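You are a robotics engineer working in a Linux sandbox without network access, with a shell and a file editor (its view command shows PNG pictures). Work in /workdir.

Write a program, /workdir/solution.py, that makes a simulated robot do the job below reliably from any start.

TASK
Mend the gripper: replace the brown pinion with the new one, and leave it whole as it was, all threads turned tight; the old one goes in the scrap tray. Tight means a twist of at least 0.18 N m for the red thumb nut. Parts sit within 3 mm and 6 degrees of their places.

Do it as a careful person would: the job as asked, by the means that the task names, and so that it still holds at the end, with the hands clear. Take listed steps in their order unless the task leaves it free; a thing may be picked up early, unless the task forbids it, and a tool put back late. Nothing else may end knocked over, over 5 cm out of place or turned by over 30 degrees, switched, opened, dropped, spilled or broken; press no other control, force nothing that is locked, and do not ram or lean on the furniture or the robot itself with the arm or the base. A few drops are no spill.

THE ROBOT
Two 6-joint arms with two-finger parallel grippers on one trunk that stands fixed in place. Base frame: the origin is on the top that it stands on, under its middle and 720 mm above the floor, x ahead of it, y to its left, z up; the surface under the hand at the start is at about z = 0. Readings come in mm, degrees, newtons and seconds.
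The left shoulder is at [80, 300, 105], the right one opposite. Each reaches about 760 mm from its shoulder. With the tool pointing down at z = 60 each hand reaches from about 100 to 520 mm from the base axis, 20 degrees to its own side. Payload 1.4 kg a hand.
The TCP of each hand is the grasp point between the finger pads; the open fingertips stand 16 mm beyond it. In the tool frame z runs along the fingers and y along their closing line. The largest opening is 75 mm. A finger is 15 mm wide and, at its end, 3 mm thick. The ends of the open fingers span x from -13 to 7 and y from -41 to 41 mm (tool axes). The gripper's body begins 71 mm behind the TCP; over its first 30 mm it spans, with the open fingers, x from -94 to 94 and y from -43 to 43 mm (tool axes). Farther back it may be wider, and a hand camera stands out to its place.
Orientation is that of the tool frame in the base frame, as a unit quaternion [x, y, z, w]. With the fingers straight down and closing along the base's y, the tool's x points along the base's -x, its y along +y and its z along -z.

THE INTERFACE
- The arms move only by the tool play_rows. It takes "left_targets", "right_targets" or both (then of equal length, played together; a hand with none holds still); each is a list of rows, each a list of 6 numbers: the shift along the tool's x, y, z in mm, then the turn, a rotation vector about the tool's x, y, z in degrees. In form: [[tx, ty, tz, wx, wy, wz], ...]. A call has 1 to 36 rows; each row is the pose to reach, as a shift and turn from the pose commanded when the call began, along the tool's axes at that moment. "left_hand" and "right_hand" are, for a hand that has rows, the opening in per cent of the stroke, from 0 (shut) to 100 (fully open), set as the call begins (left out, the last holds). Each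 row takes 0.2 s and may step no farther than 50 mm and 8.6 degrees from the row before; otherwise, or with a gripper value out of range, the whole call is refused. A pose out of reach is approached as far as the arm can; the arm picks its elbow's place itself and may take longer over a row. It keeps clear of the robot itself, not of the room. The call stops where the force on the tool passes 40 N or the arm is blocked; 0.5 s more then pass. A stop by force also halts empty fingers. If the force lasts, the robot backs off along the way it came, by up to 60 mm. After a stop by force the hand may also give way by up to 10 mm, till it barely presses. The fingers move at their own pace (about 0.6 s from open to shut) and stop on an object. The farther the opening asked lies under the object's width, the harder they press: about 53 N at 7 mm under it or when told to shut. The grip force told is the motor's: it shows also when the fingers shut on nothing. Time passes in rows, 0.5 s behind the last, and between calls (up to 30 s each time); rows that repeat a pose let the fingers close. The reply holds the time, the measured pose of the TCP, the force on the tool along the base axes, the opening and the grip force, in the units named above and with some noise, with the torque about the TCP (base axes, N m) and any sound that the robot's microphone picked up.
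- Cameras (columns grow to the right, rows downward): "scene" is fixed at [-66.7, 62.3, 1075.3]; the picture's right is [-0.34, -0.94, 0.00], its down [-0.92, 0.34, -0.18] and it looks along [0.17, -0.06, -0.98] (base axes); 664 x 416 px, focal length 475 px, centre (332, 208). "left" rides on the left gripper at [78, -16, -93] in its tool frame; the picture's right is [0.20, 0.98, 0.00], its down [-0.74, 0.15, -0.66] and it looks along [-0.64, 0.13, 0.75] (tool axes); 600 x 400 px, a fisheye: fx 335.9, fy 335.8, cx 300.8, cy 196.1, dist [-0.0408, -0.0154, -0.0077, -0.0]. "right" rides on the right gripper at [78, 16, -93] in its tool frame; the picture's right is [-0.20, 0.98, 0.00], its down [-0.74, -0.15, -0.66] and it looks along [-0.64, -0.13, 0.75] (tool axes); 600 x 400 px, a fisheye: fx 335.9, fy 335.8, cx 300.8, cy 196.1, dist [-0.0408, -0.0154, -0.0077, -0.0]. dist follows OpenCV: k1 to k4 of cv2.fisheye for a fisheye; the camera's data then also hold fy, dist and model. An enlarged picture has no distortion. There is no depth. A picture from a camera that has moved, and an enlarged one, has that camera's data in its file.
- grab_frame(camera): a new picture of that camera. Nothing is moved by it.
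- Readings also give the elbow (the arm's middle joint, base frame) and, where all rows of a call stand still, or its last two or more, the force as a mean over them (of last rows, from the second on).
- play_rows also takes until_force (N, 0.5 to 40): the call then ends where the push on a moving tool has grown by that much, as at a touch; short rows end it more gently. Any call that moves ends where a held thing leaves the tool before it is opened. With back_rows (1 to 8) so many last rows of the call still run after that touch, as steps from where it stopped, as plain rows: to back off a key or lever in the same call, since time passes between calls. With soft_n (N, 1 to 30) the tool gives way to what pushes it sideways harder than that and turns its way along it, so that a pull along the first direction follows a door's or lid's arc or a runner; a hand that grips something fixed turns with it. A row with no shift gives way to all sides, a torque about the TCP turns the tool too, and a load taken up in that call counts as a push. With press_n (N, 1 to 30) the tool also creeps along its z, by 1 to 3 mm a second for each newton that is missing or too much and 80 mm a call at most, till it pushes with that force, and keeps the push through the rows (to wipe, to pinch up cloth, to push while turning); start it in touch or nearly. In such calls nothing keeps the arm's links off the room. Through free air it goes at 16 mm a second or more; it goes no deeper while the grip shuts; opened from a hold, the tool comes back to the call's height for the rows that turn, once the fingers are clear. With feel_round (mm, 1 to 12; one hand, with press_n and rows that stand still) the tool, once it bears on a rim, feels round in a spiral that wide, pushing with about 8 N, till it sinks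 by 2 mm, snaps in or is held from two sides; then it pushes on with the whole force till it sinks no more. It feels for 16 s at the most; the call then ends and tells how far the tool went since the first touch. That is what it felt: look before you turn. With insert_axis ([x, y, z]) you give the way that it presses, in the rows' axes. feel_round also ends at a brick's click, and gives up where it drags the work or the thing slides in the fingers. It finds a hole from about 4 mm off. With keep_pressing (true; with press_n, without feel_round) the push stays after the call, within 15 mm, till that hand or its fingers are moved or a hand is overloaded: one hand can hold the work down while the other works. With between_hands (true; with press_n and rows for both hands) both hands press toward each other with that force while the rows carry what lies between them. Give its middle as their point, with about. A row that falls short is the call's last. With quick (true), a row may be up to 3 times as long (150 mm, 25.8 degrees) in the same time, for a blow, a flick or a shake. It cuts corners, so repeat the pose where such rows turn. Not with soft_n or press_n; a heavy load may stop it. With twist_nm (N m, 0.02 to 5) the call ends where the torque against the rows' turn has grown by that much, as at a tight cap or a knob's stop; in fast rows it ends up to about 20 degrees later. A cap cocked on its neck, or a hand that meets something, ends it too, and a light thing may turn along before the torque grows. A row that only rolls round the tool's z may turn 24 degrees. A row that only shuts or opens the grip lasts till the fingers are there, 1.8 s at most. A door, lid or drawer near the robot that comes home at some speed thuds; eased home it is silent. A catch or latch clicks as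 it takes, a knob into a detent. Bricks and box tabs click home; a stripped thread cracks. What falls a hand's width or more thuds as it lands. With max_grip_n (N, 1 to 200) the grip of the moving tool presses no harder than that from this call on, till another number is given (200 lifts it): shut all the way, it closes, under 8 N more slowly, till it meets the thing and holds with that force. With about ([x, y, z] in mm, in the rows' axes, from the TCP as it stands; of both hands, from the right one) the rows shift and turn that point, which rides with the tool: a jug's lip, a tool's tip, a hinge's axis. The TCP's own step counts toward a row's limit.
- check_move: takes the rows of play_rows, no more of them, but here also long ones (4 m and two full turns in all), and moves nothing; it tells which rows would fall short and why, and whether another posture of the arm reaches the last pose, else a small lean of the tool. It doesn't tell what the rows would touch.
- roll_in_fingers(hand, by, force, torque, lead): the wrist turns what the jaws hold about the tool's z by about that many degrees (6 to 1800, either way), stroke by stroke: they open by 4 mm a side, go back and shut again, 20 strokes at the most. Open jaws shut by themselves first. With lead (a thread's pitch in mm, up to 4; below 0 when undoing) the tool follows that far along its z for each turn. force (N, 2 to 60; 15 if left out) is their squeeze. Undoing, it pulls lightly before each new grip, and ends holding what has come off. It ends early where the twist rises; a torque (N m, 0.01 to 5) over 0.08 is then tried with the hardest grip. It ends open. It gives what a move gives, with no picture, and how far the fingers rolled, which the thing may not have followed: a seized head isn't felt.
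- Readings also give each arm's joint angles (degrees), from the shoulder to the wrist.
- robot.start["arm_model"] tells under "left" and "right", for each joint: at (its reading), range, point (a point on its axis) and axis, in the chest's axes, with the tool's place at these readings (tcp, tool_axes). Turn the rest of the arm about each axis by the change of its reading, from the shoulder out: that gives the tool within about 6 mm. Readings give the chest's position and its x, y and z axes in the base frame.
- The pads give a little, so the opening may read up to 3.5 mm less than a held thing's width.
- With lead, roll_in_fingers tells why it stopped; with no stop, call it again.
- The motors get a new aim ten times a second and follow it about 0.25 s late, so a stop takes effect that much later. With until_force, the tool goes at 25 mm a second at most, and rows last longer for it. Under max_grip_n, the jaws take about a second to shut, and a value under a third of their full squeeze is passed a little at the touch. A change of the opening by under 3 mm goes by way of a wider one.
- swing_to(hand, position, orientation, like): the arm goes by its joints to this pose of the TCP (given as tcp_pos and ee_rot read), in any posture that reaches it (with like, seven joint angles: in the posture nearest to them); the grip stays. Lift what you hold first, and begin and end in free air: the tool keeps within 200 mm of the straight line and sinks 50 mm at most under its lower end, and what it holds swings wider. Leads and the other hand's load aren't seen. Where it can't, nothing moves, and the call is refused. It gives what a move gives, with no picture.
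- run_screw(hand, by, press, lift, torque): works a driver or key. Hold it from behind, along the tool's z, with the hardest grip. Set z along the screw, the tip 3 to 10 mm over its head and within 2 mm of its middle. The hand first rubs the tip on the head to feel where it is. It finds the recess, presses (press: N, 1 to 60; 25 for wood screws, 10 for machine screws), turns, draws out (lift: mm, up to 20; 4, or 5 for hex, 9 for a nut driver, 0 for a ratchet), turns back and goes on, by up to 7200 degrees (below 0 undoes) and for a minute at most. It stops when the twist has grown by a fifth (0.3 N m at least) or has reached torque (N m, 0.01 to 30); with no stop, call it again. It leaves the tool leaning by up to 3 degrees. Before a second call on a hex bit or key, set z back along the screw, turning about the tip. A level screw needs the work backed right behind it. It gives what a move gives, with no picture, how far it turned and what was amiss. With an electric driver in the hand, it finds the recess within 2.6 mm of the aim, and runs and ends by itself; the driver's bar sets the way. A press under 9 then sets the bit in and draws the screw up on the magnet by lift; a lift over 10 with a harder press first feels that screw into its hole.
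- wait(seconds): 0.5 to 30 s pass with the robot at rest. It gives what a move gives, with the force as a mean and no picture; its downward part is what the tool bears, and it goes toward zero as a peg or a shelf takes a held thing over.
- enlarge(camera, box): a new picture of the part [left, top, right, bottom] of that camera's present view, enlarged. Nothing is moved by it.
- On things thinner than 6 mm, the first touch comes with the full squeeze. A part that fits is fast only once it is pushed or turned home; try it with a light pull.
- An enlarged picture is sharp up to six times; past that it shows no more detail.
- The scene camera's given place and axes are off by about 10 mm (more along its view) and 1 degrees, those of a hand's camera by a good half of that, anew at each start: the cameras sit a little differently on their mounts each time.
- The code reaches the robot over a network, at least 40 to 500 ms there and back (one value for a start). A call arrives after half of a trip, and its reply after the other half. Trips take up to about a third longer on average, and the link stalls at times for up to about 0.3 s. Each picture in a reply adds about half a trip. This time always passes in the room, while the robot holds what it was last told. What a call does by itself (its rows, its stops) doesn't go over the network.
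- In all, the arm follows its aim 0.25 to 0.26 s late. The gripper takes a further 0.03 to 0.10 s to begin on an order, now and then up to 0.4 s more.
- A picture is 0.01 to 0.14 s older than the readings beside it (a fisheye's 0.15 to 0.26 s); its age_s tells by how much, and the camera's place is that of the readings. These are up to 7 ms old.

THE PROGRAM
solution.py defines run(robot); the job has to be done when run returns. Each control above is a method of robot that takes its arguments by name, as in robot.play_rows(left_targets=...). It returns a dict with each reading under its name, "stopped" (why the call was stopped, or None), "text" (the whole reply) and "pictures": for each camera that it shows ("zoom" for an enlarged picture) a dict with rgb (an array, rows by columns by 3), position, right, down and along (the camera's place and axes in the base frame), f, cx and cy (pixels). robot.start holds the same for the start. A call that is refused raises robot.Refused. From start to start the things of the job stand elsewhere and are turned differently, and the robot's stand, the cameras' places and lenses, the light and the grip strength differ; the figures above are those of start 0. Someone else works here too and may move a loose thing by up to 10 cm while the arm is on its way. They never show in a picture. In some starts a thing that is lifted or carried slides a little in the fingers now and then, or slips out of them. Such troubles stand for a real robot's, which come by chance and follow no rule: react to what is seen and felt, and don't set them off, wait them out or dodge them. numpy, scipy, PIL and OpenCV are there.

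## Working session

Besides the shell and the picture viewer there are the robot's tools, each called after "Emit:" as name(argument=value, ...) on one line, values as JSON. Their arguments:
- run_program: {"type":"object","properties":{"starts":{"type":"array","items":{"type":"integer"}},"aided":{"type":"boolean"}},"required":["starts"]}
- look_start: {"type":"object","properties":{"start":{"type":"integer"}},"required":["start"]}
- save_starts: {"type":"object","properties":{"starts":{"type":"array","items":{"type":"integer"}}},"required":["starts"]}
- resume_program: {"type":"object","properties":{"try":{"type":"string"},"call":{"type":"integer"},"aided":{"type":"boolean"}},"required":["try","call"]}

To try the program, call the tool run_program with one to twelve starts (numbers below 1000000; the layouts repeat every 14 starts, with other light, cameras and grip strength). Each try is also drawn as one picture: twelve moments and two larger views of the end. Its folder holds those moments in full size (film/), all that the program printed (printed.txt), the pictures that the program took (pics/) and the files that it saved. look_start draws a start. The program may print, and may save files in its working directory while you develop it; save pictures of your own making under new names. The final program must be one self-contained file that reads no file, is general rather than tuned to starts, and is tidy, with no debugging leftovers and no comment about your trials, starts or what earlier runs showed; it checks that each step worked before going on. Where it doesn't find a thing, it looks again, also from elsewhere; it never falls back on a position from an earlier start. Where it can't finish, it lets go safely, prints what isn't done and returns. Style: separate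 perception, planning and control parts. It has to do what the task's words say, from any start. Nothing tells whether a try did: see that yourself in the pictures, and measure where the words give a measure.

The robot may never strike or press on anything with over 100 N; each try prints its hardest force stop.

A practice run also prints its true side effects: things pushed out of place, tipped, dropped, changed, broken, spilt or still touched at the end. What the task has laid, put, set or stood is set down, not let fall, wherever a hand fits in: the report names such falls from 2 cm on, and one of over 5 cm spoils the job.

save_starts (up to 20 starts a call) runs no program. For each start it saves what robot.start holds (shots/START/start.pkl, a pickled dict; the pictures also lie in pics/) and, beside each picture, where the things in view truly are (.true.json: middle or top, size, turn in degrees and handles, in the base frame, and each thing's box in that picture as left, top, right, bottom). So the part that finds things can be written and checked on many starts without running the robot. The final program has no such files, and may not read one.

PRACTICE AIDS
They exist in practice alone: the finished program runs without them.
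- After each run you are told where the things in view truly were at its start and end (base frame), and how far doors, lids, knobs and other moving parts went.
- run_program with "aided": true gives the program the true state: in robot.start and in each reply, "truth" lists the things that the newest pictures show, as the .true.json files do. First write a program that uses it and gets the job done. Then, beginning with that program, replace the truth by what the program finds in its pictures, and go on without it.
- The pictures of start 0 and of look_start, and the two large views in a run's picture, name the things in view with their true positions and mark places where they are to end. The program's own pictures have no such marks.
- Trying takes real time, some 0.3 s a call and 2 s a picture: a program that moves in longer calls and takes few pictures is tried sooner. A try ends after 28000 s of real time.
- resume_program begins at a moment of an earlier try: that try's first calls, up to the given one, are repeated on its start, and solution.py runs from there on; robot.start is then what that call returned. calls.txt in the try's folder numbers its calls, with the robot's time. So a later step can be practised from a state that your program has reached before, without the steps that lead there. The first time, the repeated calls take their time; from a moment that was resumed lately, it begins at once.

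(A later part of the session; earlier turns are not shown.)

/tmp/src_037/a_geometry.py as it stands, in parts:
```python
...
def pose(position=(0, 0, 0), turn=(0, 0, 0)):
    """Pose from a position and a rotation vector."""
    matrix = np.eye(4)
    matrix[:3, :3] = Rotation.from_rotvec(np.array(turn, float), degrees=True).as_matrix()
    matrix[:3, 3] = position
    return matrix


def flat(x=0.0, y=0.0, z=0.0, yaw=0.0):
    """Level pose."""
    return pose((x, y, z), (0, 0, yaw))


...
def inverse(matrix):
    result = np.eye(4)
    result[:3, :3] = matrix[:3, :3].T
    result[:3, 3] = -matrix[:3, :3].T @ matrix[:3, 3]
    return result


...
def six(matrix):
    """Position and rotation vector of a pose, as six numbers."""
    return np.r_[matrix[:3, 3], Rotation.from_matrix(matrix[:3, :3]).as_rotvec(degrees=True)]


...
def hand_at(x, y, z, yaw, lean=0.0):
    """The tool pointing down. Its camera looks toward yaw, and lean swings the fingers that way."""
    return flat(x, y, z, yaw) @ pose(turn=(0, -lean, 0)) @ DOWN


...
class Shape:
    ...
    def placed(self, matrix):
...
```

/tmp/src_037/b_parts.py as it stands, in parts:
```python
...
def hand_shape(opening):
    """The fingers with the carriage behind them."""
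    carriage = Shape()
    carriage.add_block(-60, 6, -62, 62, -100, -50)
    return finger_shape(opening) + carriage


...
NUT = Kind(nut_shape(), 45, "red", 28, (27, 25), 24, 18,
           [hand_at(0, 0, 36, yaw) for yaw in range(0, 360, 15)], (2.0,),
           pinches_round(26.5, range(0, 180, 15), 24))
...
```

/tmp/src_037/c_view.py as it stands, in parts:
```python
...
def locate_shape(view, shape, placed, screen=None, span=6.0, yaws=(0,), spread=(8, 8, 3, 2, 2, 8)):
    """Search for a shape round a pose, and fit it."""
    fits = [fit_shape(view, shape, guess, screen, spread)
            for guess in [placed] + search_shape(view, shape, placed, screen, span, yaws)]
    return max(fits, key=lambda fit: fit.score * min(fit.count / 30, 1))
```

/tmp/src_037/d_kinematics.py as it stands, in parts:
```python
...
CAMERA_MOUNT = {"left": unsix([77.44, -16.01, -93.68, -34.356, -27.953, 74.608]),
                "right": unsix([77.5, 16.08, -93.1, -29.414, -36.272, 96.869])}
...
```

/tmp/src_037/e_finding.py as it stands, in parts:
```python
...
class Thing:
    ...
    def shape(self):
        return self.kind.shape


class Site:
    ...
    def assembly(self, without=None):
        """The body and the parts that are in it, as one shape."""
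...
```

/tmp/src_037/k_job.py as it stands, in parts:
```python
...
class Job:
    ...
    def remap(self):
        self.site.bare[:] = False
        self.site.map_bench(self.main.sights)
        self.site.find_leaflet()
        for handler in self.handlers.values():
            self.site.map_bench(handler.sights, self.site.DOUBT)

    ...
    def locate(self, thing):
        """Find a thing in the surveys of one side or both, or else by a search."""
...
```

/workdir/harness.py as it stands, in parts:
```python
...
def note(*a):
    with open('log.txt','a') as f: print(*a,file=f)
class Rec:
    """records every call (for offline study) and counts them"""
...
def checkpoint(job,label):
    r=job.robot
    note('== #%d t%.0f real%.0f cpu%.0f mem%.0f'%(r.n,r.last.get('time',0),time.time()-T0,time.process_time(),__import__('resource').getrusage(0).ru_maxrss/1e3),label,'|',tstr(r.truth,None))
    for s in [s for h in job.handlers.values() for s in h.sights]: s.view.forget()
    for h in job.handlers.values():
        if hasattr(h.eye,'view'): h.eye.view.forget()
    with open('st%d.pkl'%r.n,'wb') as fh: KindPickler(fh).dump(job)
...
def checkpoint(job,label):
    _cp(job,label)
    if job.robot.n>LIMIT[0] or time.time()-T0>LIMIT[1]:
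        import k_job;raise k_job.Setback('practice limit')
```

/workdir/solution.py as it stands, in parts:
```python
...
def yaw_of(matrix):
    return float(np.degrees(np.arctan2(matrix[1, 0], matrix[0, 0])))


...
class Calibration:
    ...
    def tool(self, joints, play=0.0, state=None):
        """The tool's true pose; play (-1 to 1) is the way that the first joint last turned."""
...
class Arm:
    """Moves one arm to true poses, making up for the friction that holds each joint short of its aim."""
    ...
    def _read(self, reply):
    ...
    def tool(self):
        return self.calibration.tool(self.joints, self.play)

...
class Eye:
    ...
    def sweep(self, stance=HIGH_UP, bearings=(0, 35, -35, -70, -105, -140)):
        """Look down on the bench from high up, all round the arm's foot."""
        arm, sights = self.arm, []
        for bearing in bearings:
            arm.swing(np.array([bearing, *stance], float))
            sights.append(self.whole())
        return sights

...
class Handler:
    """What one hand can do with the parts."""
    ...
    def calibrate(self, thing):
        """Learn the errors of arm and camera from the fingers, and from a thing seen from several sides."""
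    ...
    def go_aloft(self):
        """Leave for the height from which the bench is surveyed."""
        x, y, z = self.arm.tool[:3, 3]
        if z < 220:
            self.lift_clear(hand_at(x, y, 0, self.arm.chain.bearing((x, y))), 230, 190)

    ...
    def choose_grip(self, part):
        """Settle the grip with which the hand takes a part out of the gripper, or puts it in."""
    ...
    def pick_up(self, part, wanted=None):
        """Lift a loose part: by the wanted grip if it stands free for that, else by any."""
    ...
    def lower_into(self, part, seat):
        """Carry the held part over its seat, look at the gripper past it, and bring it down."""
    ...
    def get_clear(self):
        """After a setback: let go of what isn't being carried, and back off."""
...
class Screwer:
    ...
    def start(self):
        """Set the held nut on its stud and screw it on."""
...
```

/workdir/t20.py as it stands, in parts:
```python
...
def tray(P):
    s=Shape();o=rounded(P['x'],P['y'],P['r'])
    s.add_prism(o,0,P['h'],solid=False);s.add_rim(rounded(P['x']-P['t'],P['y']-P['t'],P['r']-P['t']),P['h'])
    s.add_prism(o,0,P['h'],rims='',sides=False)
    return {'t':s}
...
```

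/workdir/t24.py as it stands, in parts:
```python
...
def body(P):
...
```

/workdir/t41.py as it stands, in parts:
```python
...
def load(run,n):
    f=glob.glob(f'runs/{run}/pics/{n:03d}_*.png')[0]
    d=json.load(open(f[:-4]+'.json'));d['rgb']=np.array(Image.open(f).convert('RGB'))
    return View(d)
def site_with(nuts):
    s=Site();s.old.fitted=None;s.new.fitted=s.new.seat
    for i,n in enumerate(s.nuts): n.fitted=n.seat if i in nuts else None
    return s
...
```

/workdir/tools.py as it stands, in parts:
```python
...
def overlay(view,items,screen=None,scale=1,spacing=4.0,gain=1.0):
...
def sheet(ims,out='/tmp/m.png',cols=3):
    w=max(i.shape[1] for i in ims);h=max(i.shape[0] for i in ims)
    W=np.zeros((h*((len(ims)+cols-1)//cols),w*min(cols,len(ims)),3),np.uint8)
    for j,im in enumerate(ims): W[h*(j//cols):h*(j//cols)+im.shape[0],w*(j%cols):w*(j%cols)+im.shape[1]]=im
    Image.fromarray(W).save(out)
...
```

```bash
cd /workdir && cat > t43.py <<'EOF'
from t41 import *
run='037_start148'
s=site_with([0]);shape=s.assembly();ims=[]
mount=CAMERA_MOUNT['right'];screen=hand_shape(25).placed(inverse(mount))
B=None;N=inverse(mount)@inverse(hand_at(0,0,36,0))
for n in map(int,sys.argv[1:]):
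    v=load(run,n)
    fs=[locate_shape(v,NUT.shape,N@pose((0,0,25),(0,sw,0))@flat(z=-25),screen,8,(-15,0,15),(3,3,3,3,3,6)) for sw in (0,8,-8)]
    fn=max(fs,key=lambda f:f.score);N=fn.placed
    sc=screen+NUT.shape.placed(N)
    if B is None:
        g=inverse(v.given)@flat(143,-98,0,-35)
        fits=[locate_shape(v,shape,g@pose((0,0,dz),(rx,ry,0)),sc,25,range(-12,13,4),(12,12,12,4,4,8)) for dz in (-8,0,8) for rx,ry in ((0,0),(4,0),(-4,0),(0,4),(0,-4))]
        f=max(fits,key=lambda f:f.score)
    else:
        f=locate_shape(v,shape,inverse(v.given)@B,sc,6,(-4,-2,0,2,4),(2,2,1,.4,.4,2))
    B=v.given@f.placed
    rel=inverse(f.placed@s.nuts[1].seat)@N
    print(n,'body s%.2f n%d'%(f.score,f.count),six(B),'nut s%.2f'%fn.score,'in hand',np.round((mount@N)[:3,3],1),np.round((mount@N)[:2,2]*57.3,1),'rel',np.round(rel[:3,3],1),np.round(rel[:2,2]*57.3,1))
    im=overlay(v,[(shape,f.placed),(NUT.shape,N)],screen,gain=1.2);h,w=im.shape[:2];im=im[int(h*.3):int(h*.8),int(w*.5):];k=400/max(im.shape[:2]);ims.append(cv2.resize(im,None,fx=k,fy=k,interpolation=cv2.INTER_AREA))
sheet(ims[:6],'/tmp/m.png',3)
EOF
python t43.py 923 930 940 963 970 979 988 998 1007 1016 1038 1045 1068 1075 1084 1093 1117 1125 1134 1143 1166 1173 1182
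```

```text
923 body s0.70 n932 [145.66 -87.85  -9.77   2.73   1.93 -45.46] nut s0.47 in hand [-3.2 -2.8 37.9] [1.8 0.6] rel [-2.  -1.5 15.3] [-1.4 -1.3]
930 body s0.70 n950 [145.09 -87.67 -10.16   2.73   1.94 -45.31] nut s0.84 in hand [-6.8 -3.5 44.9] [0.4 0.5] rel [-5.5  3.2  9. ] [-0.5  0. ]
940 body s0.70 n966 [146.62 -88.71  -9.82   2.61   1.79 -45.55] nut s0.87 in hand [-7.  -3.5 45.2] [0.4 0.3] rel [-1.4  2.   8.3] [ 0.2 -0.3]
963 body s0.71 n948 [145.63 -87.49 -10.16   2.7    1.87 -45.79] nut s0.84 in hand [-6.8 -3.8 45.1] [0.  0.8] rel [2.7 0.9 7.9] [-1.  -0.1]
970 body s0.68 n945 [145.17 -87.33  -9.85   2.71   2.02 -45.59] nut s0.86 in hand [-6.8 -3.6 45. ] [0.1 0.6] rel [-0.5  0.3  6.3] [-1.4  0.2]
979 body s0.68 n933 [145.48 -87.53  -9.63   2.72   1.98 -45.57] nut s0.85 in hand [-6.8 -3.7 45. ] [0.1 0.6] rel [-0.6  0.4  5.9] [-0.4 -0.3]
988 body s0.71 n947 [146.78 -88.04  -9.91   2.63   1.86 -45.71] nut s0.86 in hand [-6.9 -3.6 45.1] [0.2 0.6] rel [-4.3  1.4  7.7] [ 0.5 -0.5]
998 body s0.67 n952 [147.33 -88.68  -9.75   2.69   1.72 -45.93] nut s0.86 in hand [-6.7 -3.7 45. ] [-0.   0.7] rel [0.1 0.6 5.9] [-0.   0.5]
1007 body s0.67 n941 [146.91 -88.78  -9.5    2.59   1.75 -45.83] nut s0.87 in hand [-6.7 -3.6 45. ] [-0.   0.6] rel [0.1 0.5 6. ] [ 0.4 -0.1]
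1016 body s0.68 n946 [147.   -88.6   -9.34   2.61   1.74 -45.83] nut s0.87 in hand [-6.7 -3.6 45. ] [-0.1  0.5] rel [0.1 0.6 6.8] [ 0.2 -0.2]
1038 body s0.74 n956 [145.47 -87.14  -9.83   2.74   1.72 -46.31] nut s0.86 in hand [-6.9 -3.6 45.2] [0.3 0.4] rel [-1.3  4.9  8.1] [-0.5 -0.5]
1045 body s0.73 n941 [144.96 -87.36 -10.16   2.58   1.83 -46.37] nut s0.84 in hand [-6.9 -3.6 45.2] [0.2 0.4] rel [-5.8  2.6  8.2] [-0.4 -0.4]
1068 body s0.74 n942 [145.03 -87.59 -10.33   2.64   1.7  -46.27] nut s0.86 in hand [-7.  -3.7 45.1] [0.3 0.6] rel [-0.8  3.6  8.1] [-0.4 -0.3]
1075 body s0.73 n953 [144.88 -87.96 -10.54   2.57   1.66 -46.36] nut s0.85 in hand [-7.  -3.7 45.2] [0.3 0.6] rel [-5.1  1.4  8.2] [-0.8  0.5]
1084 body s0.74 n969 [146.78 -89.05 -10.05   2.56   1.55 -46.55] nut s0.85 in hand [-6.9 -3.7 45.1] [0.3 0.5] rel [-3.2  2.1  8.2] [ 1.1 -0.3]
1093 body s0.74 n955 [146.9  -88.85 -10.16   2.59   1.5  -46.56] nut s0.85 in hand [-6.9 -3.6 45.1] [0.2 0.4] rel [-1.4  1.9  8.1] [0.6 0.1]
1117 body s0.72 n949 [145.26 -86.92 -10.38   2.72   1.54 -45.62] nut s0.85 in hand [-6.8 -3.6 45. ] [0.2 0.5] rel [2.4 3.5 8.5] [-1.1  0. ]
1125 body s0.71 n952 [144.24 -86.87 -10.4    2.67   1.73 -45.64] nut s0.86 in hand [-6.9 -3.7 45.1] [0.2 0.5] rel [-4.2  2.8  8.2] [-0.9  0.2]
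1134 body s0.71 n950 [146.46 -87.67 -10.15   2.66   1.6  -45.91] nut s0.86 in hand [-6.9 -3.6 45.1] [0.2 0.4] rel [-4.2  2.8  8.2] [ 0.4 -0.6]
1143 body s0.72 n964 [146.18 -87.89 -10.3    2.55   1.49 -45.74] nut s0.87 in hand [-6.9 -3.6 45.1] [0.2 0.4] rel [-2.4  1.6  8.2] [ 0.5 -0.1]
1166 body s0.71 n954 [145.13 -86.35 -10.44   2.64   1.6  -44.11] nut s0.87 in hand [-6.9 -3.7 45. ] [0.3 0.6] rel [2.2 0.9 8.4] [-1.   0.3]
1173 body s0.73 n946 [144.56 -86.45  -9.25   2.28   1.07 -44.26] nut s0.86 in hand [-6.9 -3.6 45. ] [0.3 0.3] rel [-0.2  0.5  5.9] [-0.5  0.2]
1182 body s0.72 n931 [144.45 -85.93  -9.44   2.45   1.33 -44.16] nut s0.86 in hand [-6.9 -3.5 45.1] [0.1 0.1] rel [-0.1  0.4  6.2] [-0.2  0.2]
```

View /tmp/m.png

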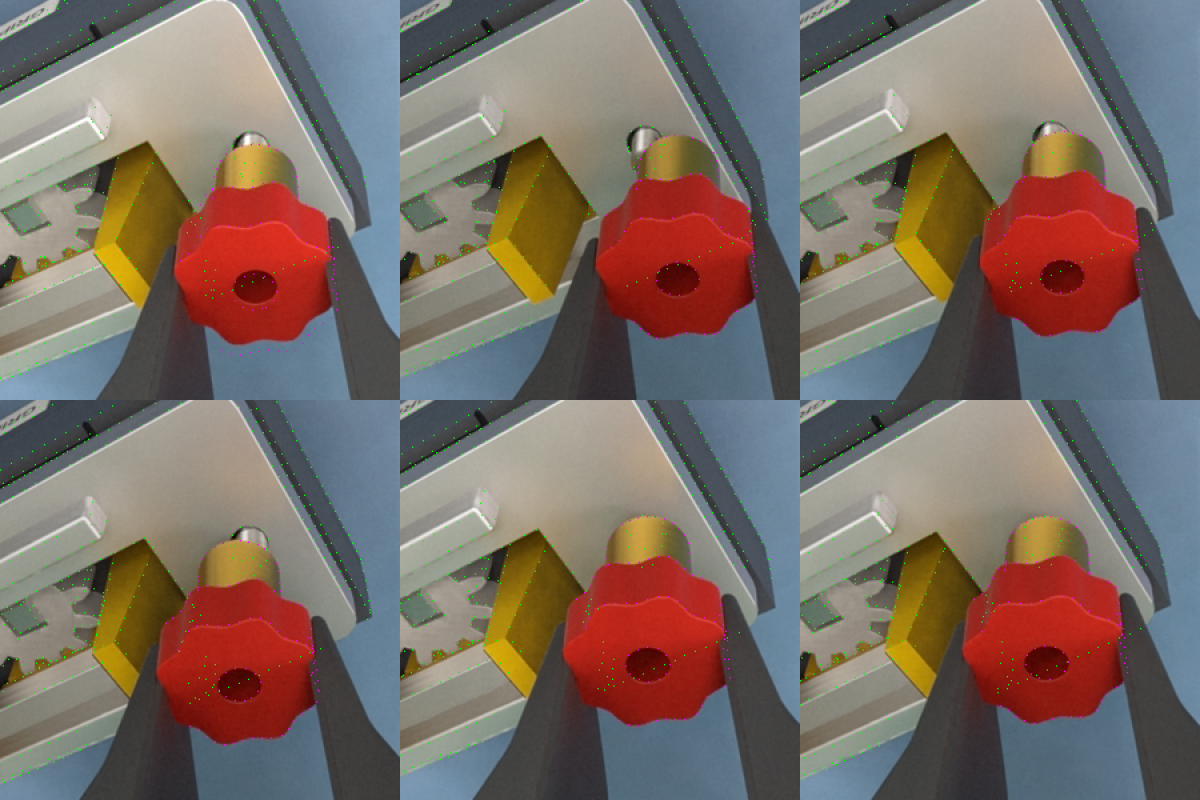

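```bash
cd /workdir && python - <<'EOF'
import glob,os
run='037_start148'
ns=sorted(int(os.path.basename(f).split('_')[0]) for f in glob.glob(f'runs/{run}/pics/*.png'))
ns=[n for n in ns if n>0]
cs=[l.split() for l in open(f'runs/{run}/calls.txt')]
pc=[c for c in cs if c[3] in('enlarge','grab_frame')]
print(len(ns),len(pc))
for n,c in zip(ns,pc):
    if 885<n<945: print(n,c)
EOF
cat stub_drops.py; cat drops.py | head -40; ls runs | grep -c . ; grep -n "def restore_job" -A8 harness.py | head -3
```

```text
171 171
886 ['823', '1528.8', 's', 'enlarge']
889 ['826', '1533.0', 's', 'enlarge']
892 ['829', '1537.4', 's', 'enlarge']
898 ['835', '1548.9', 's', 'enlarge']
899 ['836', '1550.3', 's', 'enlarge']
904 ['841', '1556.4', 's', 'enlarge']
913 ['850', '1570.6', 's', 'enlarge']
918 ['855', '1577.2', 's', 'enlarge']
919 ['856', '1578.8', 's', 'enlarge']
923 ['860', '1584.8', 's', 'enlarge']
930 ['867', '1595.5', 's', 'enlarge']
940 ['876', '1609.8', 's', 'enlarge']
import sys; sys.path.insert(0,'/workdir')
from harness import *
import k_job,drops
def run(robot):
    if start_number() in drops.PLANS: inject(dict(drops.PLANS[start_number()]))
    k_job.run(Rec(robot))
N,C,J,O,P='thumb nut','cover','jaw','brown pinion','new pinion'
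PLANS={
 55:{(C,'out'):(.05,0,0,0),(J,'in'):(.5,0,0,0)},
 56:{(C,'in'):(.9,0,0,0),(N,'out'):(.5,0,0,0)},
 57:{(C,'out'):(.4,0,0,0),(J,'in'):(1,0,0,0),(N,'in'):(1,0,0,0)},
 58:{(C,'in'):(.6,0,0,10),(J,'out'):(.3,0,0,0),(O,'out'):(.3,0,0,0)},
 59:{(C,'out'):(.2,0,0,0),(P,'in'):(.9,0,0,0),(N,'in'):(.7,0,0,0)},
 60:{(C,'in'):(1,0,0,0),(N,'out'):(.1,0,0,0),(J,'out'):(.05,0,0,0)},
}
145
62:def restore_job(robot,path):
63-    import b_parts
64-    rec=Rec(robot)
```

Emit:
save_starts(starts=[148])

```text
shots/148: start.pkl, pics/000_scene.true.json, pics/000_right.true.json, pics/000_left.true.json
```

```bash
cd /workdir && cat > stub148.py <<'EOF'
import sys; sys.path.insert(0,'/workdir')
from harness import *
from k_job import *
def run(robot):
    r=Rec(robot);now=r.start
    r.start=pickle.load(open('/workdir/shots/148/start.pkl','rb'))
    job=Job(r);site=job.site
    arm=Arm(r,'right');arm._read(robot.wait(seconds=0.5));arm.aim=arm.joints.copy()
    h=job.handlers['right']=job.main=job.handler=job.scrapper=Handler(arm,site)
    site.old.fitted=None;site.old.pose=flat(116,93,4);site.new.fitted=site.new.seat
    site.body.pose=flat(143,-98,0,-46);site.tray.pose=flat(119,92,0,60)
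    nut=site.nuts[1];nut.fitted=None;nut.pose=flat(275,-120)
    for p in (site.body,*site.parts): p.done=p is not nut
    job.laid_out=True
    h.go_aloft();h.sights=h.eye.sweep();job.remap();h.calibrate(site.body);job.remap()
    site.tray.pose=None;job.locate(site.tray);job.remap()
    checkpoint(job,'ready')
    plain=Arm.play_aims
    def logged(s,aims,opening=None,free=True,**o):
        plain(s,aims,opening,free,**o)
        note('      #%d'%s.robot.n,'free' if free else '    ','j',s.joints,'aim-j',s.aim-s.joints,'fr',s.friction,'z %.1f'%s.tool[2,3],s.force)
    Arm.play_aims=logged
    h.pick_up(nut,h.choose_grip(nut))
    for k in range(3):
        try:
            turn=yaw_of(inverse(nut.seat)@h.choose_grip(nut)@nut.in_hand)
            h.lower_into(nut,flat(z=6)@nut.seat@flat(yaw=turn));note('IN')
        except Setback as e: note('!!',e)
        h.get_clear()
EOF
cp stub148.py solution.py
```

```text
(no output)
```

Emit:
resume_program(try="037_start148", call=836, aided=true)

```text
start 148: the program ran to its end; ended at 1852 s after 187 calls; force stops 0; side effects: grip nut is still touched; picture: runs/039_start148/film.png
truly, at the start (base frame, mm): gripper body middle [141.0, -106.0, 31.0], turned -47.0 degrees; new pinion middle [231.0, -220.0, 5.0], turned 114.0 degrees; yellow jaw middle [141.0, -89.0, 52.0], turned -47.0 degrees; yellow jaw middle [142.0, -123.0, 52.0], turned 133.0 degrees; slotted cover middle [141.0, -106.0, 53.0], turned -47.0 degrees; red thumb nut middle [102.0, -64.0, 69.0], turned -47.0 degrees; red thumb nut middle [181.0, -148.0, 69.0], turned -47.0 degrees; brown pinion middle [141.0, -106.0, 33.0], turned -47.0 degrees; grip scrap top [119.0, 94.0, 4.0], turned -108.0 degrees; leaflet middle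 [482.0, -109.0, 133.0], turned -104.0 degrees; scrap tray middle [119.0, 94.0, 14.0], turned -108.0 degrees
truly, at the end (base frame, mm): gripper body middle [141.0, -105.0, 31.0], turned -45.0 degrees; new pinion middle [141.0, -105.0, 33.0], turned -138.0 degrees; yellow jaw middle [140.0, -89.0, 52.0], turned -45.0 degrees; yellow jaw middle [141.0, -121.0, 52.0], turned 135.0 degrees; slotted cover middle [141.0, -106.0, 53.0], turned -45.0 degrees; red thumb nut middle [100.0, -64.0, 98.0], turned -129.0 degrees; red thumb nut middle [181.0, -147.0, 69.0], turned -121.0 degrees; brown pinion middle [116.0, 93.0, 9.0], turned -93.0 degrees; grip scrap top [119.0, 92.0, 4.0], turned -108.0 degrees; scrap tray middle [119.0, 92.0, 14.0], turned -108.0 degrees; leaflet middle [482.0, -109.0, 133.0], turned -104.0 degrees
/workdir/src/e_finding.py:251: RuntimeWarning: overflow encountered in multiply
  inward = cv2.distanceTransform((~self.bare).astype(np.uint8), cv2.DIST_L2, 5) * self.CELL
```

```bash
cd /workdir; grep -n "ready" runs/039_start148/log.txt | cut -c1-100; awk '/ready/{f=1} f' runs/039_start148/log.txt | cut -c1-210 | sed 's/  */ /g' | sed -n 1,110p
```

```text
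27:== #37 t1622 real1879 cpu7 mem189 ready | body 142,-108,31 y-45; pini 142,-108,33 y-138; jaw 141,
== #37 t1622 real1879 cpu7 mem189 ready | body 142,-108,31 y-45; pini 142,-108,33 y-138; jaw 141,-92,52 y-45; jaw 141,-124,52 y135; cove 142,-108,53 y-45; nut 276,-127,16 y-117; nut 183,-149,69 y-120; pini 116,
 #38 check_move None ['every row is in reach']
 #39 check_move None ['every row is in reach']
 pick thumb nut tilt 0 lean 0 slant 0 width 24 [ 0. 0. 36.]
 #40 free j [ 43.69 11.96 101.67 63.83 89.33 -30.6 ] aim-j [-0.24 0.32 -0.83 -0.09 0.08 0.55] fr [0.28 0.31 0.58 0.28 0.3 0.48] z 79.4 [-4.3 -3. -1.1]
 #41 free j [ 44.03 12.5 103.23 62.21 88.97 -30.16] aim-j [ 0.15 0.28 0.42 -0.36 -0.45 0.33] fr [0.27 0.31 0.55 0.29 0.31 0.47] z 70.0 [-0.2 -0.8 1.4]
 #42 close thumb nut s0.85 n204 [-13.22 -9.05 1.6 -0.87 0.78 17.88]
 merit 0.85 colour 0.94
 surprise 12
 #43 check_move None ['every row is in reach']
 pick thumb nut tilt 0 lean 0 slant 0 width 24 [ 0. 0. 36.]
 #44 free j [ 40.84 11.82 104.52 62.62 89.08 -6.37] aim-j [-0.25 -0.75 0.52 0.17 0.19 0.59] fr [0.27 0.36 0.55 0.28 0.3 0.47] z 68.5 [3.2 2.6 0.6]
 #45 close thumb nut s0.88 n203 [-1.13 0.26 0.52 -0.19 0.74 0.37]
 merit 0.88 colour 0.94
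 surprise 10
 #46 free j [ 40.94 11.79 108.3 57.89 88.87 -6.3 ] aim-j [-0.14 -0.03 0.19 -0.05 -0.21 0.44] fr [0.27 0.36 0.53 0.26 0.3 0.47] z 51.4 [2.4 2. 1.3]
 #47 free j [ 40.93 11.89 108.22 57.92 88.95 -6.66] aim-j [ 0. 0.32 -0.58 -0.02 -0.09 -0.22] fr [0.27 0.36 0.53 0.26 0.3 0.43] z 51.3 [ 0. -1. -0.4]
 #48 free j [ 41.06 11.84 108.21 57.97 88.95 -6.38] aim-j [-0.13 0.05 -0.71 -0.05 -0.34 0.3 ] fr [0.27 0.36 0.53 0.26 0.3 0.42] z 51.6 [-1.1 -1.3 -1.9]
 #49 free j [ 41.24 11.87 108.03 57.93 88.99 -6.39] aim-j [ 0.27 0.39 -0.66 0.04 -0.04 0.01] fr [0.27 0.36 0.54 0.26 0.3 0.42] z 52.1 [-1.2 -2.2 -1.9]
 #50 j [ 41.21 12.66 110.59 54.62 88.82 -6.3 ] aim-j [ 0.04 0.8 0.14 -0.03 -0.2 -0.11] fr [0.27 0.36 0.54 0.26 0.3 0.42] z 37.3 [0.2 0.6 2.3]
 close_on [ 0.34 0.81 -0.39 -0.23 0.17 0.23]
 #51 j [ 41.31 12.63 110.57 54.64 88.92 -6.2 ] aim-j [-0.09 0.03 0.02 -0.03 -0.11 -0.1 ] fr [0.27 0.36 0.54 0.26 0.3 0.42] z 37.5 [ 0.52 -0.36 0.55]
 #52 j [ 40.96 11.74 107.38 58.92 88.92 -6.37] aim-j [-0.32 -0.74 -0.56 0.47 -0.1 -0.13] fr [0.27 0.36 0.54 0.26 0.3 0.42] z 55.6 [-0.3 0.9 -3.7]
 #53 held thumb nut s0.78 n236 [-2.32 -1.49 3.6 0.12 0.05 0.59]
 #54 check_move None ['every row is in reach']
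 #55 free j [41.16 11.17 97.69 69.22 88.88 -6.5 ] aim-j [ 0.27 -0.79 -0.38 0.31 -0.05 -0.43] fr [0.27 0.36 0.53 0.26 0.3 0.42] z 100.5 [-0.2 -0.6 -3.4]
 #56 free j [ 74.59 -1.91 105.67 73.59 89.28 45.23] aim-j [ 0.32 -0.33 0.39 0.32 0.3 0.54] fr [0.27 0.36 0.52 0.27 0.3 0.43] z 124.5 [ 2.3 3. -0.2]
 #57 close gripper s0.68 n815 [-0.4 2.34 0.53 -0.14 0.74 0.72]
 merit 0.68 colour 0.89
 surprise 7
 #58 held thumb nut s0.76 n236 [ 0.02 -0.06 0.03 -0.13 -0.07 0.01]
 #59 free j [ 74.64 -2. 109.67 69.02 88.65 44.02] aim-j [ 0.1 -0.1 0.36 -0.23 -0.32 -0.36] fr [0.27 0.36 0.51 0.26 0.3 0.42] z 106.8 [1.3 1.6 1.2]
 #60 j [ 74.49 -1.96 109.68 69.06 88.69 44.01] aim-j [ 0.15 -0.03 -0.01 -0.04 -0.03 0.02] fr [0.27 0.36 0.51 0.26 0.3 0.42] z 106.6 [-0.13 0.14 -0.47]
 #61 free j [ 74.11 -1.12 110.57 67.67 88.67 44.32] aim-j [-0.31 0.14 0.75 -0.39 -0.26 0.31] fr [0.27 0.33 0.52 0.27 0.3 0.41] z 99.3 [-0.5 1.1 1.8]
 #62 track s0.70 n965 [ 0.23 1.06 -0.31 -0.05 0.22 -0.32]
 #62 held thumb nut s0.91 n97 [ 0.18 0.07 -0.2 0.01 -0.12 0.33]
 #63 free j [ 74.4 -0.73 110.46 67.72 88.52 45.49] aim-j [ 0.17 0.04 -0.57 0.03 -0.5 0.42] fr [0.27 0.32 0.52 0.25 0.3 0.41] z 98.4 [ 0.4 -3.1 -1. ]
 #64 free j [ 74.44 -0.71 110.43 67.39 88.59 45.41] aim-j [ 0.58 -0.02 0.03 -0.5 -0.07 -0.41] fr [0.27 0.32 0.52 0.27 0.3 0.41] z 98.2 [ 0.5 -0.2 -0.7]
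 #65 free j [ 74.74 -0.7 110.43 67.31 88.49 45.21] aim-j [ 0.46 -0.01 -0. -0.79 -0.42 -0.44] fr [0.27 0.32 0.52 0.27 0.3 0.42] z 98.2 [ 1.4 -0.7 1. ]
 #66 free j [ 74.66 -0.73 110.48 67.2 88.45 45.23] aim-j [ 0.08 0.03 -0.04 -0.96 -0.52 -0.01] fr [0.27 0.32 0.52 0.27 0.3 0.42] z 98.1 [ 0.4 -0.9 0.7]
 #67 j [ 74.41 -0.67 110.5 67.19 88.47 45.22] aim-j [-0.32 0.54 0.86 -0.93 -0.49 -0.37] fr [0.27 0.32 0.52 0.27 0.3 0.42] z 97.7 [-0.6 0.2 4.7]
 sink [ 1.55 0.99 -2.36 0.15 0.14 -0.33] [-0.6 0.2 4.7] body 142,-108,31 y-45; pini 142,-108,33 y-138; jaw 141,-92,52 y-45; jaw 141,-124,52 y135; cove 142,-108,53 y-45; nut 99,-62,77 y-134; nut 183,-149,
 #68 j [ 74.4 -0.67 110.5 67.19 88.4 45.21] aim-j [-0.3 0.57 1.12 -1.23 -0.42 -0.46] fr [0.27 0.32 0.52 0.27 0.3 0.42] z 97.7 [0.7 2.8 7.6]
 sink [ 1.67 0.98 -3.66 0.14 0.08 -0.32] [0.7 2.8 7.6] body 142,-108,31 y-45; pini 142,-108,33 y-138; jaw 141,-92,52 y-45; jaw 141,-124,52 y135; cove 142,-108,53 y-45; nut 99,-62,77 y-134; nut 183,-149,69 
 #69 j [ 74.97 -0.71 110.17 67.52 88.42 45.21] aim-j [ 0.01 0.03 -0.71 0.51 -0.43 -0.46] fr [0.27 0.32 0.52 0.27 0.3 0.42] z 99.4 [ 1.3 -2.7 -2.7]
 #70 track s0.71 n955 [-1.03 -0.45 0.22 -0.04 0.03 0.37]
 #70 held thumb nut s0.88 n100 [ 0.09 -0.01 -0.07 -0.06 -0.08 -0. ]
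 depth error -3.04
 #71 free j [ 74.28 -0.91 110.27 69. 88.4 45.11] aim-j [-0.52 -0.6 0.06 0.38 -0.04 -0.32] fr [0.27 0.33 0.48 0.27 0.3 0.38] z 100.6 [0.3 3.5 1.1]
 #72 free j [ 73.87 -1.79 111.39 67.33 88.46 44.82] aim-j [-0.4 -0.28 0.11 -0.09 -0.06 -0.44] fr [0.29 0.33 0.46 0.26 0.3 0.39] z 98.6 [0.3 3. 0.7]
 #73 free j [ 73.99 -1.79 111.4 67.33 88.43 44.81] aim-j [-0.12 0.39 -0.62 -0. -0.33 -0.61] fr [0.29 0.33 0.46 0.26 0.3 0.39] z 98.6 [ 0.1 -0.1 -1.2]
 #74 free j [ 74.14 -1.77 111.41 67.28 88.4 44.79] aim-j [-0.06 0.54 -0.87 0.05 -0.59 -0.88] fr [0.27 0.33 0.46 0.26 0.3 0.39] z 98.5 [ 0.8 -3.6 -2.2]
 #75 free j [ 74.09 -1.78 111.37 66.87 87.94 44.21] aim-j [ 0.05 0. 0.03 -0.01 -0.5 -0.63] fr [0.27 0.33 0.46 0.25 0.32 0.4 ] z 98.7 [0.7 2. 1.7]
 #76 free j [ 74.02 -1.8 111.38 67.13 87.98 44.4 ] aim-j [ 0.07 0.02 -0.01 0.18 -0.04 0.26] fr [0.27 0.33 0.46 0.25 0.32 0.39] z 98.9 [-1. 0. 0.5]
 settled [ 0.41 0.02 0.31 -0.25 -0.12 -0.06]
 #77 j [ 74.2 -1.73 111.52 66.71 88.1 44.52] aim-j [ 0.15 0.63 1.15 -0.82 0.35 0.39] fr [0.27 0.33 0.46 0.25 0.32 0.39] z 97.8 [0.9 0.9 6.8]
 sink [-1.11 -0.75 -4.13 -0.43 0.06 0.25] [0.9 0.9 6.8] body 142,-108,31 y-45; pini 142,-108,33 y-138; jaw 141,-92,52 y-45; jaw 141,-124,52 y135; cove 142,-108,53 y-45; nut 100,-65,77 y-133 t1; nut 183,-149
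 sunk -0.13 felt -0.06
 #78 j [ 73.75 -1.67 111.32 67.01 88.15 44.43] aim-j [-0.18 -0.03 -0.77 0.51 0.3 0.37] fr [0.27 0.33 0.46 0.25 0.32 0.39] z 98.5 [-2.4 -2.8 -2.7]
 #79 track s0.71 n960 [ 1.51 0.58 -0.17 0.08 -0.08 -0.3 ]
 #79 held thumb nut s0.89 n98 [-1.82 -0.52 2.93 0.03 0. 0.04]
 depth error -3.26
 #80 free j [ 73.93 -1.9 111.31 67.9 87.98 44.73] aim-j [ 0.14 -0.67 0.14 0.47 0.12 0.64] fr [0.27 0.33 0.43 0.26 0.32 0.4 ] z 100.0 [1.2 3.3 0.7]
 #81 free j [ 73.93 -1.82 111.28 67.33 88.07 44.34] aim-j [ 0. 0.38 0.03 -0.28 -0.09 -0.41] fr [0.27 0.33 0.43 0.26 0.32 0.4 ] z 99.4 [ 0.1 -0.5 0.2]
 settled [-0.13 0.3 -0.45 -0.19 -0.16 0.01]
 #82 j [ 73.97 -1.79 112.03 66.6 88.41 45.01] aim-j [ 0.11 0.65 0.68 -0.76 0.18 -0.05] fr [0.27 0.33 0.43 0.26 0.32 0.4 ] z 95.9 [-0.2 2. 4.8]
 sink [-0.74 0.74 -2.37 -0.04 0.14 0.65] [-0.2 2. 4.8] body 141,-108,31 y-45; pini 141,-108,33 y-138; jaw 141,-92,52 y-45; jaw 141,-124,52 y135; cove 142,-108,53 y-45; nut 100,-67,75 y-133; nut 183,-149
 sunk 1.63 felt 1.90
 #83 j [ 73.99 -1.82 112.09 66.51 88.28 44.91] aim-j [ 0.09 0.68 0.63 -0.67 -0.26 -0.74] fr [0.27 0.33 0.43 0.26 0.32 0.4 ] z 95.8 [0.5 1.5 6. ]
 sink [-0.37 0.56 -2.28 -0.14 0.03 0.53] [0.5 1.5 6. ] body 141,-108,31 y-45; pini 141,-108,33 y-138; jaw 141,-92,52 y-45; jaw 141,-124,52 y135; cove 141,-108,53 y-45; nut 100,-67,75 y-133; nut 183,-149,69
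IN
 #84 j [ 73.95 -1.82 112.03 66.61 88.33 45. ] aim-j [ 0.04 0. 0.06 -0.1 -0.05 -0.09] fr [0.27 0.33 0.43 0.26 0.32 0.4 ] z 96.0 [0.64 3.29 2.26]
 #85 j [ 73.39 -1.89 110.21 68.89 88.13 44.91] aim-j [-0.02 -0.51 -1.12 0.72 0.14 -0.22] fr [0.27 0.33 0.43 0.26 0.32 0.4 ] z 104.6 [-1.2 2. -1.8]
 #86 check_move None ['every row is in reach']
 #87 free j [ 73.66 -2.34 108.88 70.94 88.08 44.79] aim-j [ 0.29 -0.1 -1.03 0.44 0.2 -0.24] fr [0.27 0.33 0.45 0.27 0.32 0.4 ] z 112.5 [ 0. -0.2 -2. ]
 #88 free j [ 73.31 -2.29 107.12 72.22 88.21 44.79] aim-j [-0.06 0.44 -0.8 0.35 0.44 0.51] fr [0.25 0.33 0.46 0.27 0.32 0.4 ] z 119.7 [-1.4 -1.5 -3. ]
 #89 check_move None ['every row is in reach']
 #90 free j [ 73.63 -2.27 105.5 74.07 88.22 44.78] aim-j [ 0.24 0.34 -0.99 0.62 0.43 -0.04] fr [0.25 0.33 0.48 0.28 0.32 0.4 ] z 126.9 [-0.4 -1.7 -2.9]
 #91 free j [ 73.64 -2.13 104.62 74.33 88.19 44.17] aim-j [ 0.28 0.56 -0.53 0.23 0.43 -0.5 ] fr [0.25 0.33 0.48 0.28 0.32 0.41] z 130.0 [-0.3 -2.8 -2.5]
 #92 close gripper s0.69 n850 [-1.07 -0.71 0.02 0.21 0.01 0.43]
 merit 0.69 colour 0.88
 surprise 5
 #93 held thumb nut s0.77 n229 [-2.16 -0.8 3.33 -0.38 0.24 1.18]
 #94 free j [ 73.79 -2.17 109.76 68.77 88.38 45.26] aim-j [ 0.33 -0.34 0.69 -0.43 0.45 0.26] fr [0.25 0.33 0.49 0.29 0.33 0.4 ] z 107.2 [1.4 3.8 1.5]
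 #95 j [ 73.69 -2.17 109.78 68.79 88.3 45.22] aim-j [ 0.1 -0. -0.02 -0.02 0.09 0.03] fr [0.25 0.33 0.49 0.29 0.33 0.4 ] z 107.2 [-0.91 -2.57 -1.73]
 #96 free j [ 73.9 -2.16 111.45 67.01 88.6 45.2 ] aim-j [ 0.28 0.39 0.52 -0.31 0.33 -0.43] fr [0.25 0.33 0.49 0.29 0.33 0.4 ] z 99.6 [0.7 0.3 0.9]
 #97 track s0.71 n966 [-0.15 0.77 0.06 -0.13 0.03 -0.02]
 #97 held thumb nut s0.89 n96 [ 0.19 0.07 -0.18 0. -0.2 0.32]
 #98 free j [ 74.68 -1.29 111.09 67.37 88.8 45.5 ] aim-j [ 0.53 0.35 -0.6 -0.03 -0.55 0.58] fr [0.26 0.33 0.5 0.28 0.3 0.41] z 97.8 [ 1.1 -5. -2.1]
 #99 free j [ 74.66 -1.36 111.12 67.29 88.87 45.68] aim-j [ 0.02 -0.26 -0.02 -1.06 -1.25 0.74] fr [0.26 0.33 0.5 0.28 0.3 0.42] z 97.8 [1.4 0. 0.3]
 #100 free j [ 74.57 -1.39 111.17 67.17 88.82 45.68] aim-j [ 0.09 0.03 -0.06 -1.82 -1.88 1.01] fr [0.26 0.33 0.5 0.28 0.3 0.42] z 97.7 [ 0.4 -0.2 0.1]
 #101 free j [ 74.62 -1.28 111.07 67.27 88.87 46.02] aim-j [-0.05 0.52 -0.78 -2.31 -2.44 0.88] fr [0.26 0.33 0.5 0.28 0.3 0.43] z 97.7 [ 1.8 -5.5 -1.7]
 #102 j [ 74.41 -1.18 111.39 66.97 88.69 46.2 ] aim-j [ 0.14 0.63 0.22 -1.06 -0.66 0.41] fr [0.26 0.33 0.5 0.28 0.3 0.43] z 96.0 [ 0.5 -2.3 0.4]
 sink [ 0.81 3.93 -0.7 0.72 0.18 0.05] [ 0.5 -2.3 0.4] body 141,-107,31 y-45; pini 141,-107,33 y-138; jaw 140,-91,52 y-45; jaw 141,-123,52 y135; cove 141,-107,53 y-45; nut 100,-66,75 y-133; nut 181,-148
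 #103 j [ 74.41 -1.16 111.41 66.96 88.68 45.92] aim-j [-0.11 0.65 0.52 -1.34 -0.66 -0.31] fr [0.26 0.33 0.5 0.28 0.3 0.43] z 95.8 [ 0. -2.3 2.3]
 sink [ 0.76 4.13 -1.86 0.74 0.17 -0.24] [ 0. -2.3 2.3] body 141,-107,31 y-45; pini 141,-107,33 y-138; jaw 140,-91,52 y-45; jaw 141,-123,52 y135; cove 141,-107,53 y-45; nut 100,-66,75 y-132; nut 182,-148
 #104 j [ 74.41 -1.19 111.46 66.88 88.68 45.99] aim-j [-0.11 0.72 0.79 -1.57 -0.66 0.28] fr [0.26 0.33 0.5 0.28 0.3 0.43] z 95.7 [ 0.6 -0.4 4.9]
 sink [ 0.72 4.04 -3.05 0.68 0.19 -0.16] [ 0.6 -0.4 4.9] body 141,-107,31 y-45; pini 141,-107,33 y-138; jaw 140,-91,52 y-45; jaw 141,-123,52 y135; cove 141,-107,53 y-45; nut 100,-66,75 y-132; nut 182,-148
 #105 j [ 74.61 -1.24 111.27 67.3 88.69 46.01] aim-j [ 0.25 0.05 -0.82 0.43 -0.66 0.14] fr [0.26 0.33 0.5 0.28 0.3 0.43] z 96.9 [ 2.3 -3.4 -2.3]
 #106 track s0.68 n970 [-1.61 -0.63 0.27 -0.12 0.17 -0.18]
 #106 held thumb nut s0.89 n99 [ 0. 0.03 0.01 0.11 -0.01 1.01]
 depth error -1.03
 #107 free j [ 73.69 -1.87 111.33 67.61 87.92 46.9 ] aim-j [-0.31 -0.3 0.08 0.58 -0.3 0.48] fr [0.26 0.33 0.48 0.28 0.3 0.43] z 99.6 [2.6 5.4 1.1]
 #108 free j [ 73.81 -1.9 111.39 67.38 88.31 46.9 ] aim-j [-0.13 0.7 -0.05 -0.48 0.35 -0.59] fr [0.26 0.33 0.48 0.29 0.3 0.43] z 99.2 [0.4 0.5 1. ]
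 #109 free j [ 73.79 -1.45 111.59 67.06 88.18 46.62] aim-j [ 0.03 0.59 -0.06 -0.47 0.12 -0.54] fr [0.26 0.35 0.45 0.3 0.3 0.43] z 96.6 [-0.9 -0.6 -0.1]
 #110 free j [ 73.85 -1.5 111.56 66.96 88.26 46.64] aim-j [-0.06 -0.41 0.03 -0.62 0.26 -0.01] fr [0.26 0.35 0.45 0.3 0.3 0.43] z 96.8 [ 0.5 1.3 -0.5]
 #111 free j [ 73.92 -1.54 111.58 66.98 88.26 46.62] aim-j [-0.07 -0.49 -0.02 -0.74 -0. 0.02] fr [0.26 0.35 0.45 0.3 0.3 0.43] z 97.0 [ 1.1 0.8 -0.6]
 #112 free j [ 73.95 -1.53 111.57 66.89 88.19 46.49] aim-j [-0.03 -0.02 0.01 -0.81 -0.31 -0.38] fr [0.26 0.35 0.45 0.3 0.3 0.43] z 96.9 [ 0.4 -1.5 0.2]
 settled [-0.36 0.39 0.32 0.23 -0.03 0.06]
 #113 j [ 73.84 -1.77 111.98 66.47 88.09 46.5 ] aim-j [ 0.11 0.06 1.25 -1.27 -0.24 0.12] fr [0.26 0.35 0.45 0.3 0.3 0.43] z 96.1 [1.9 3.4 6.5]
```

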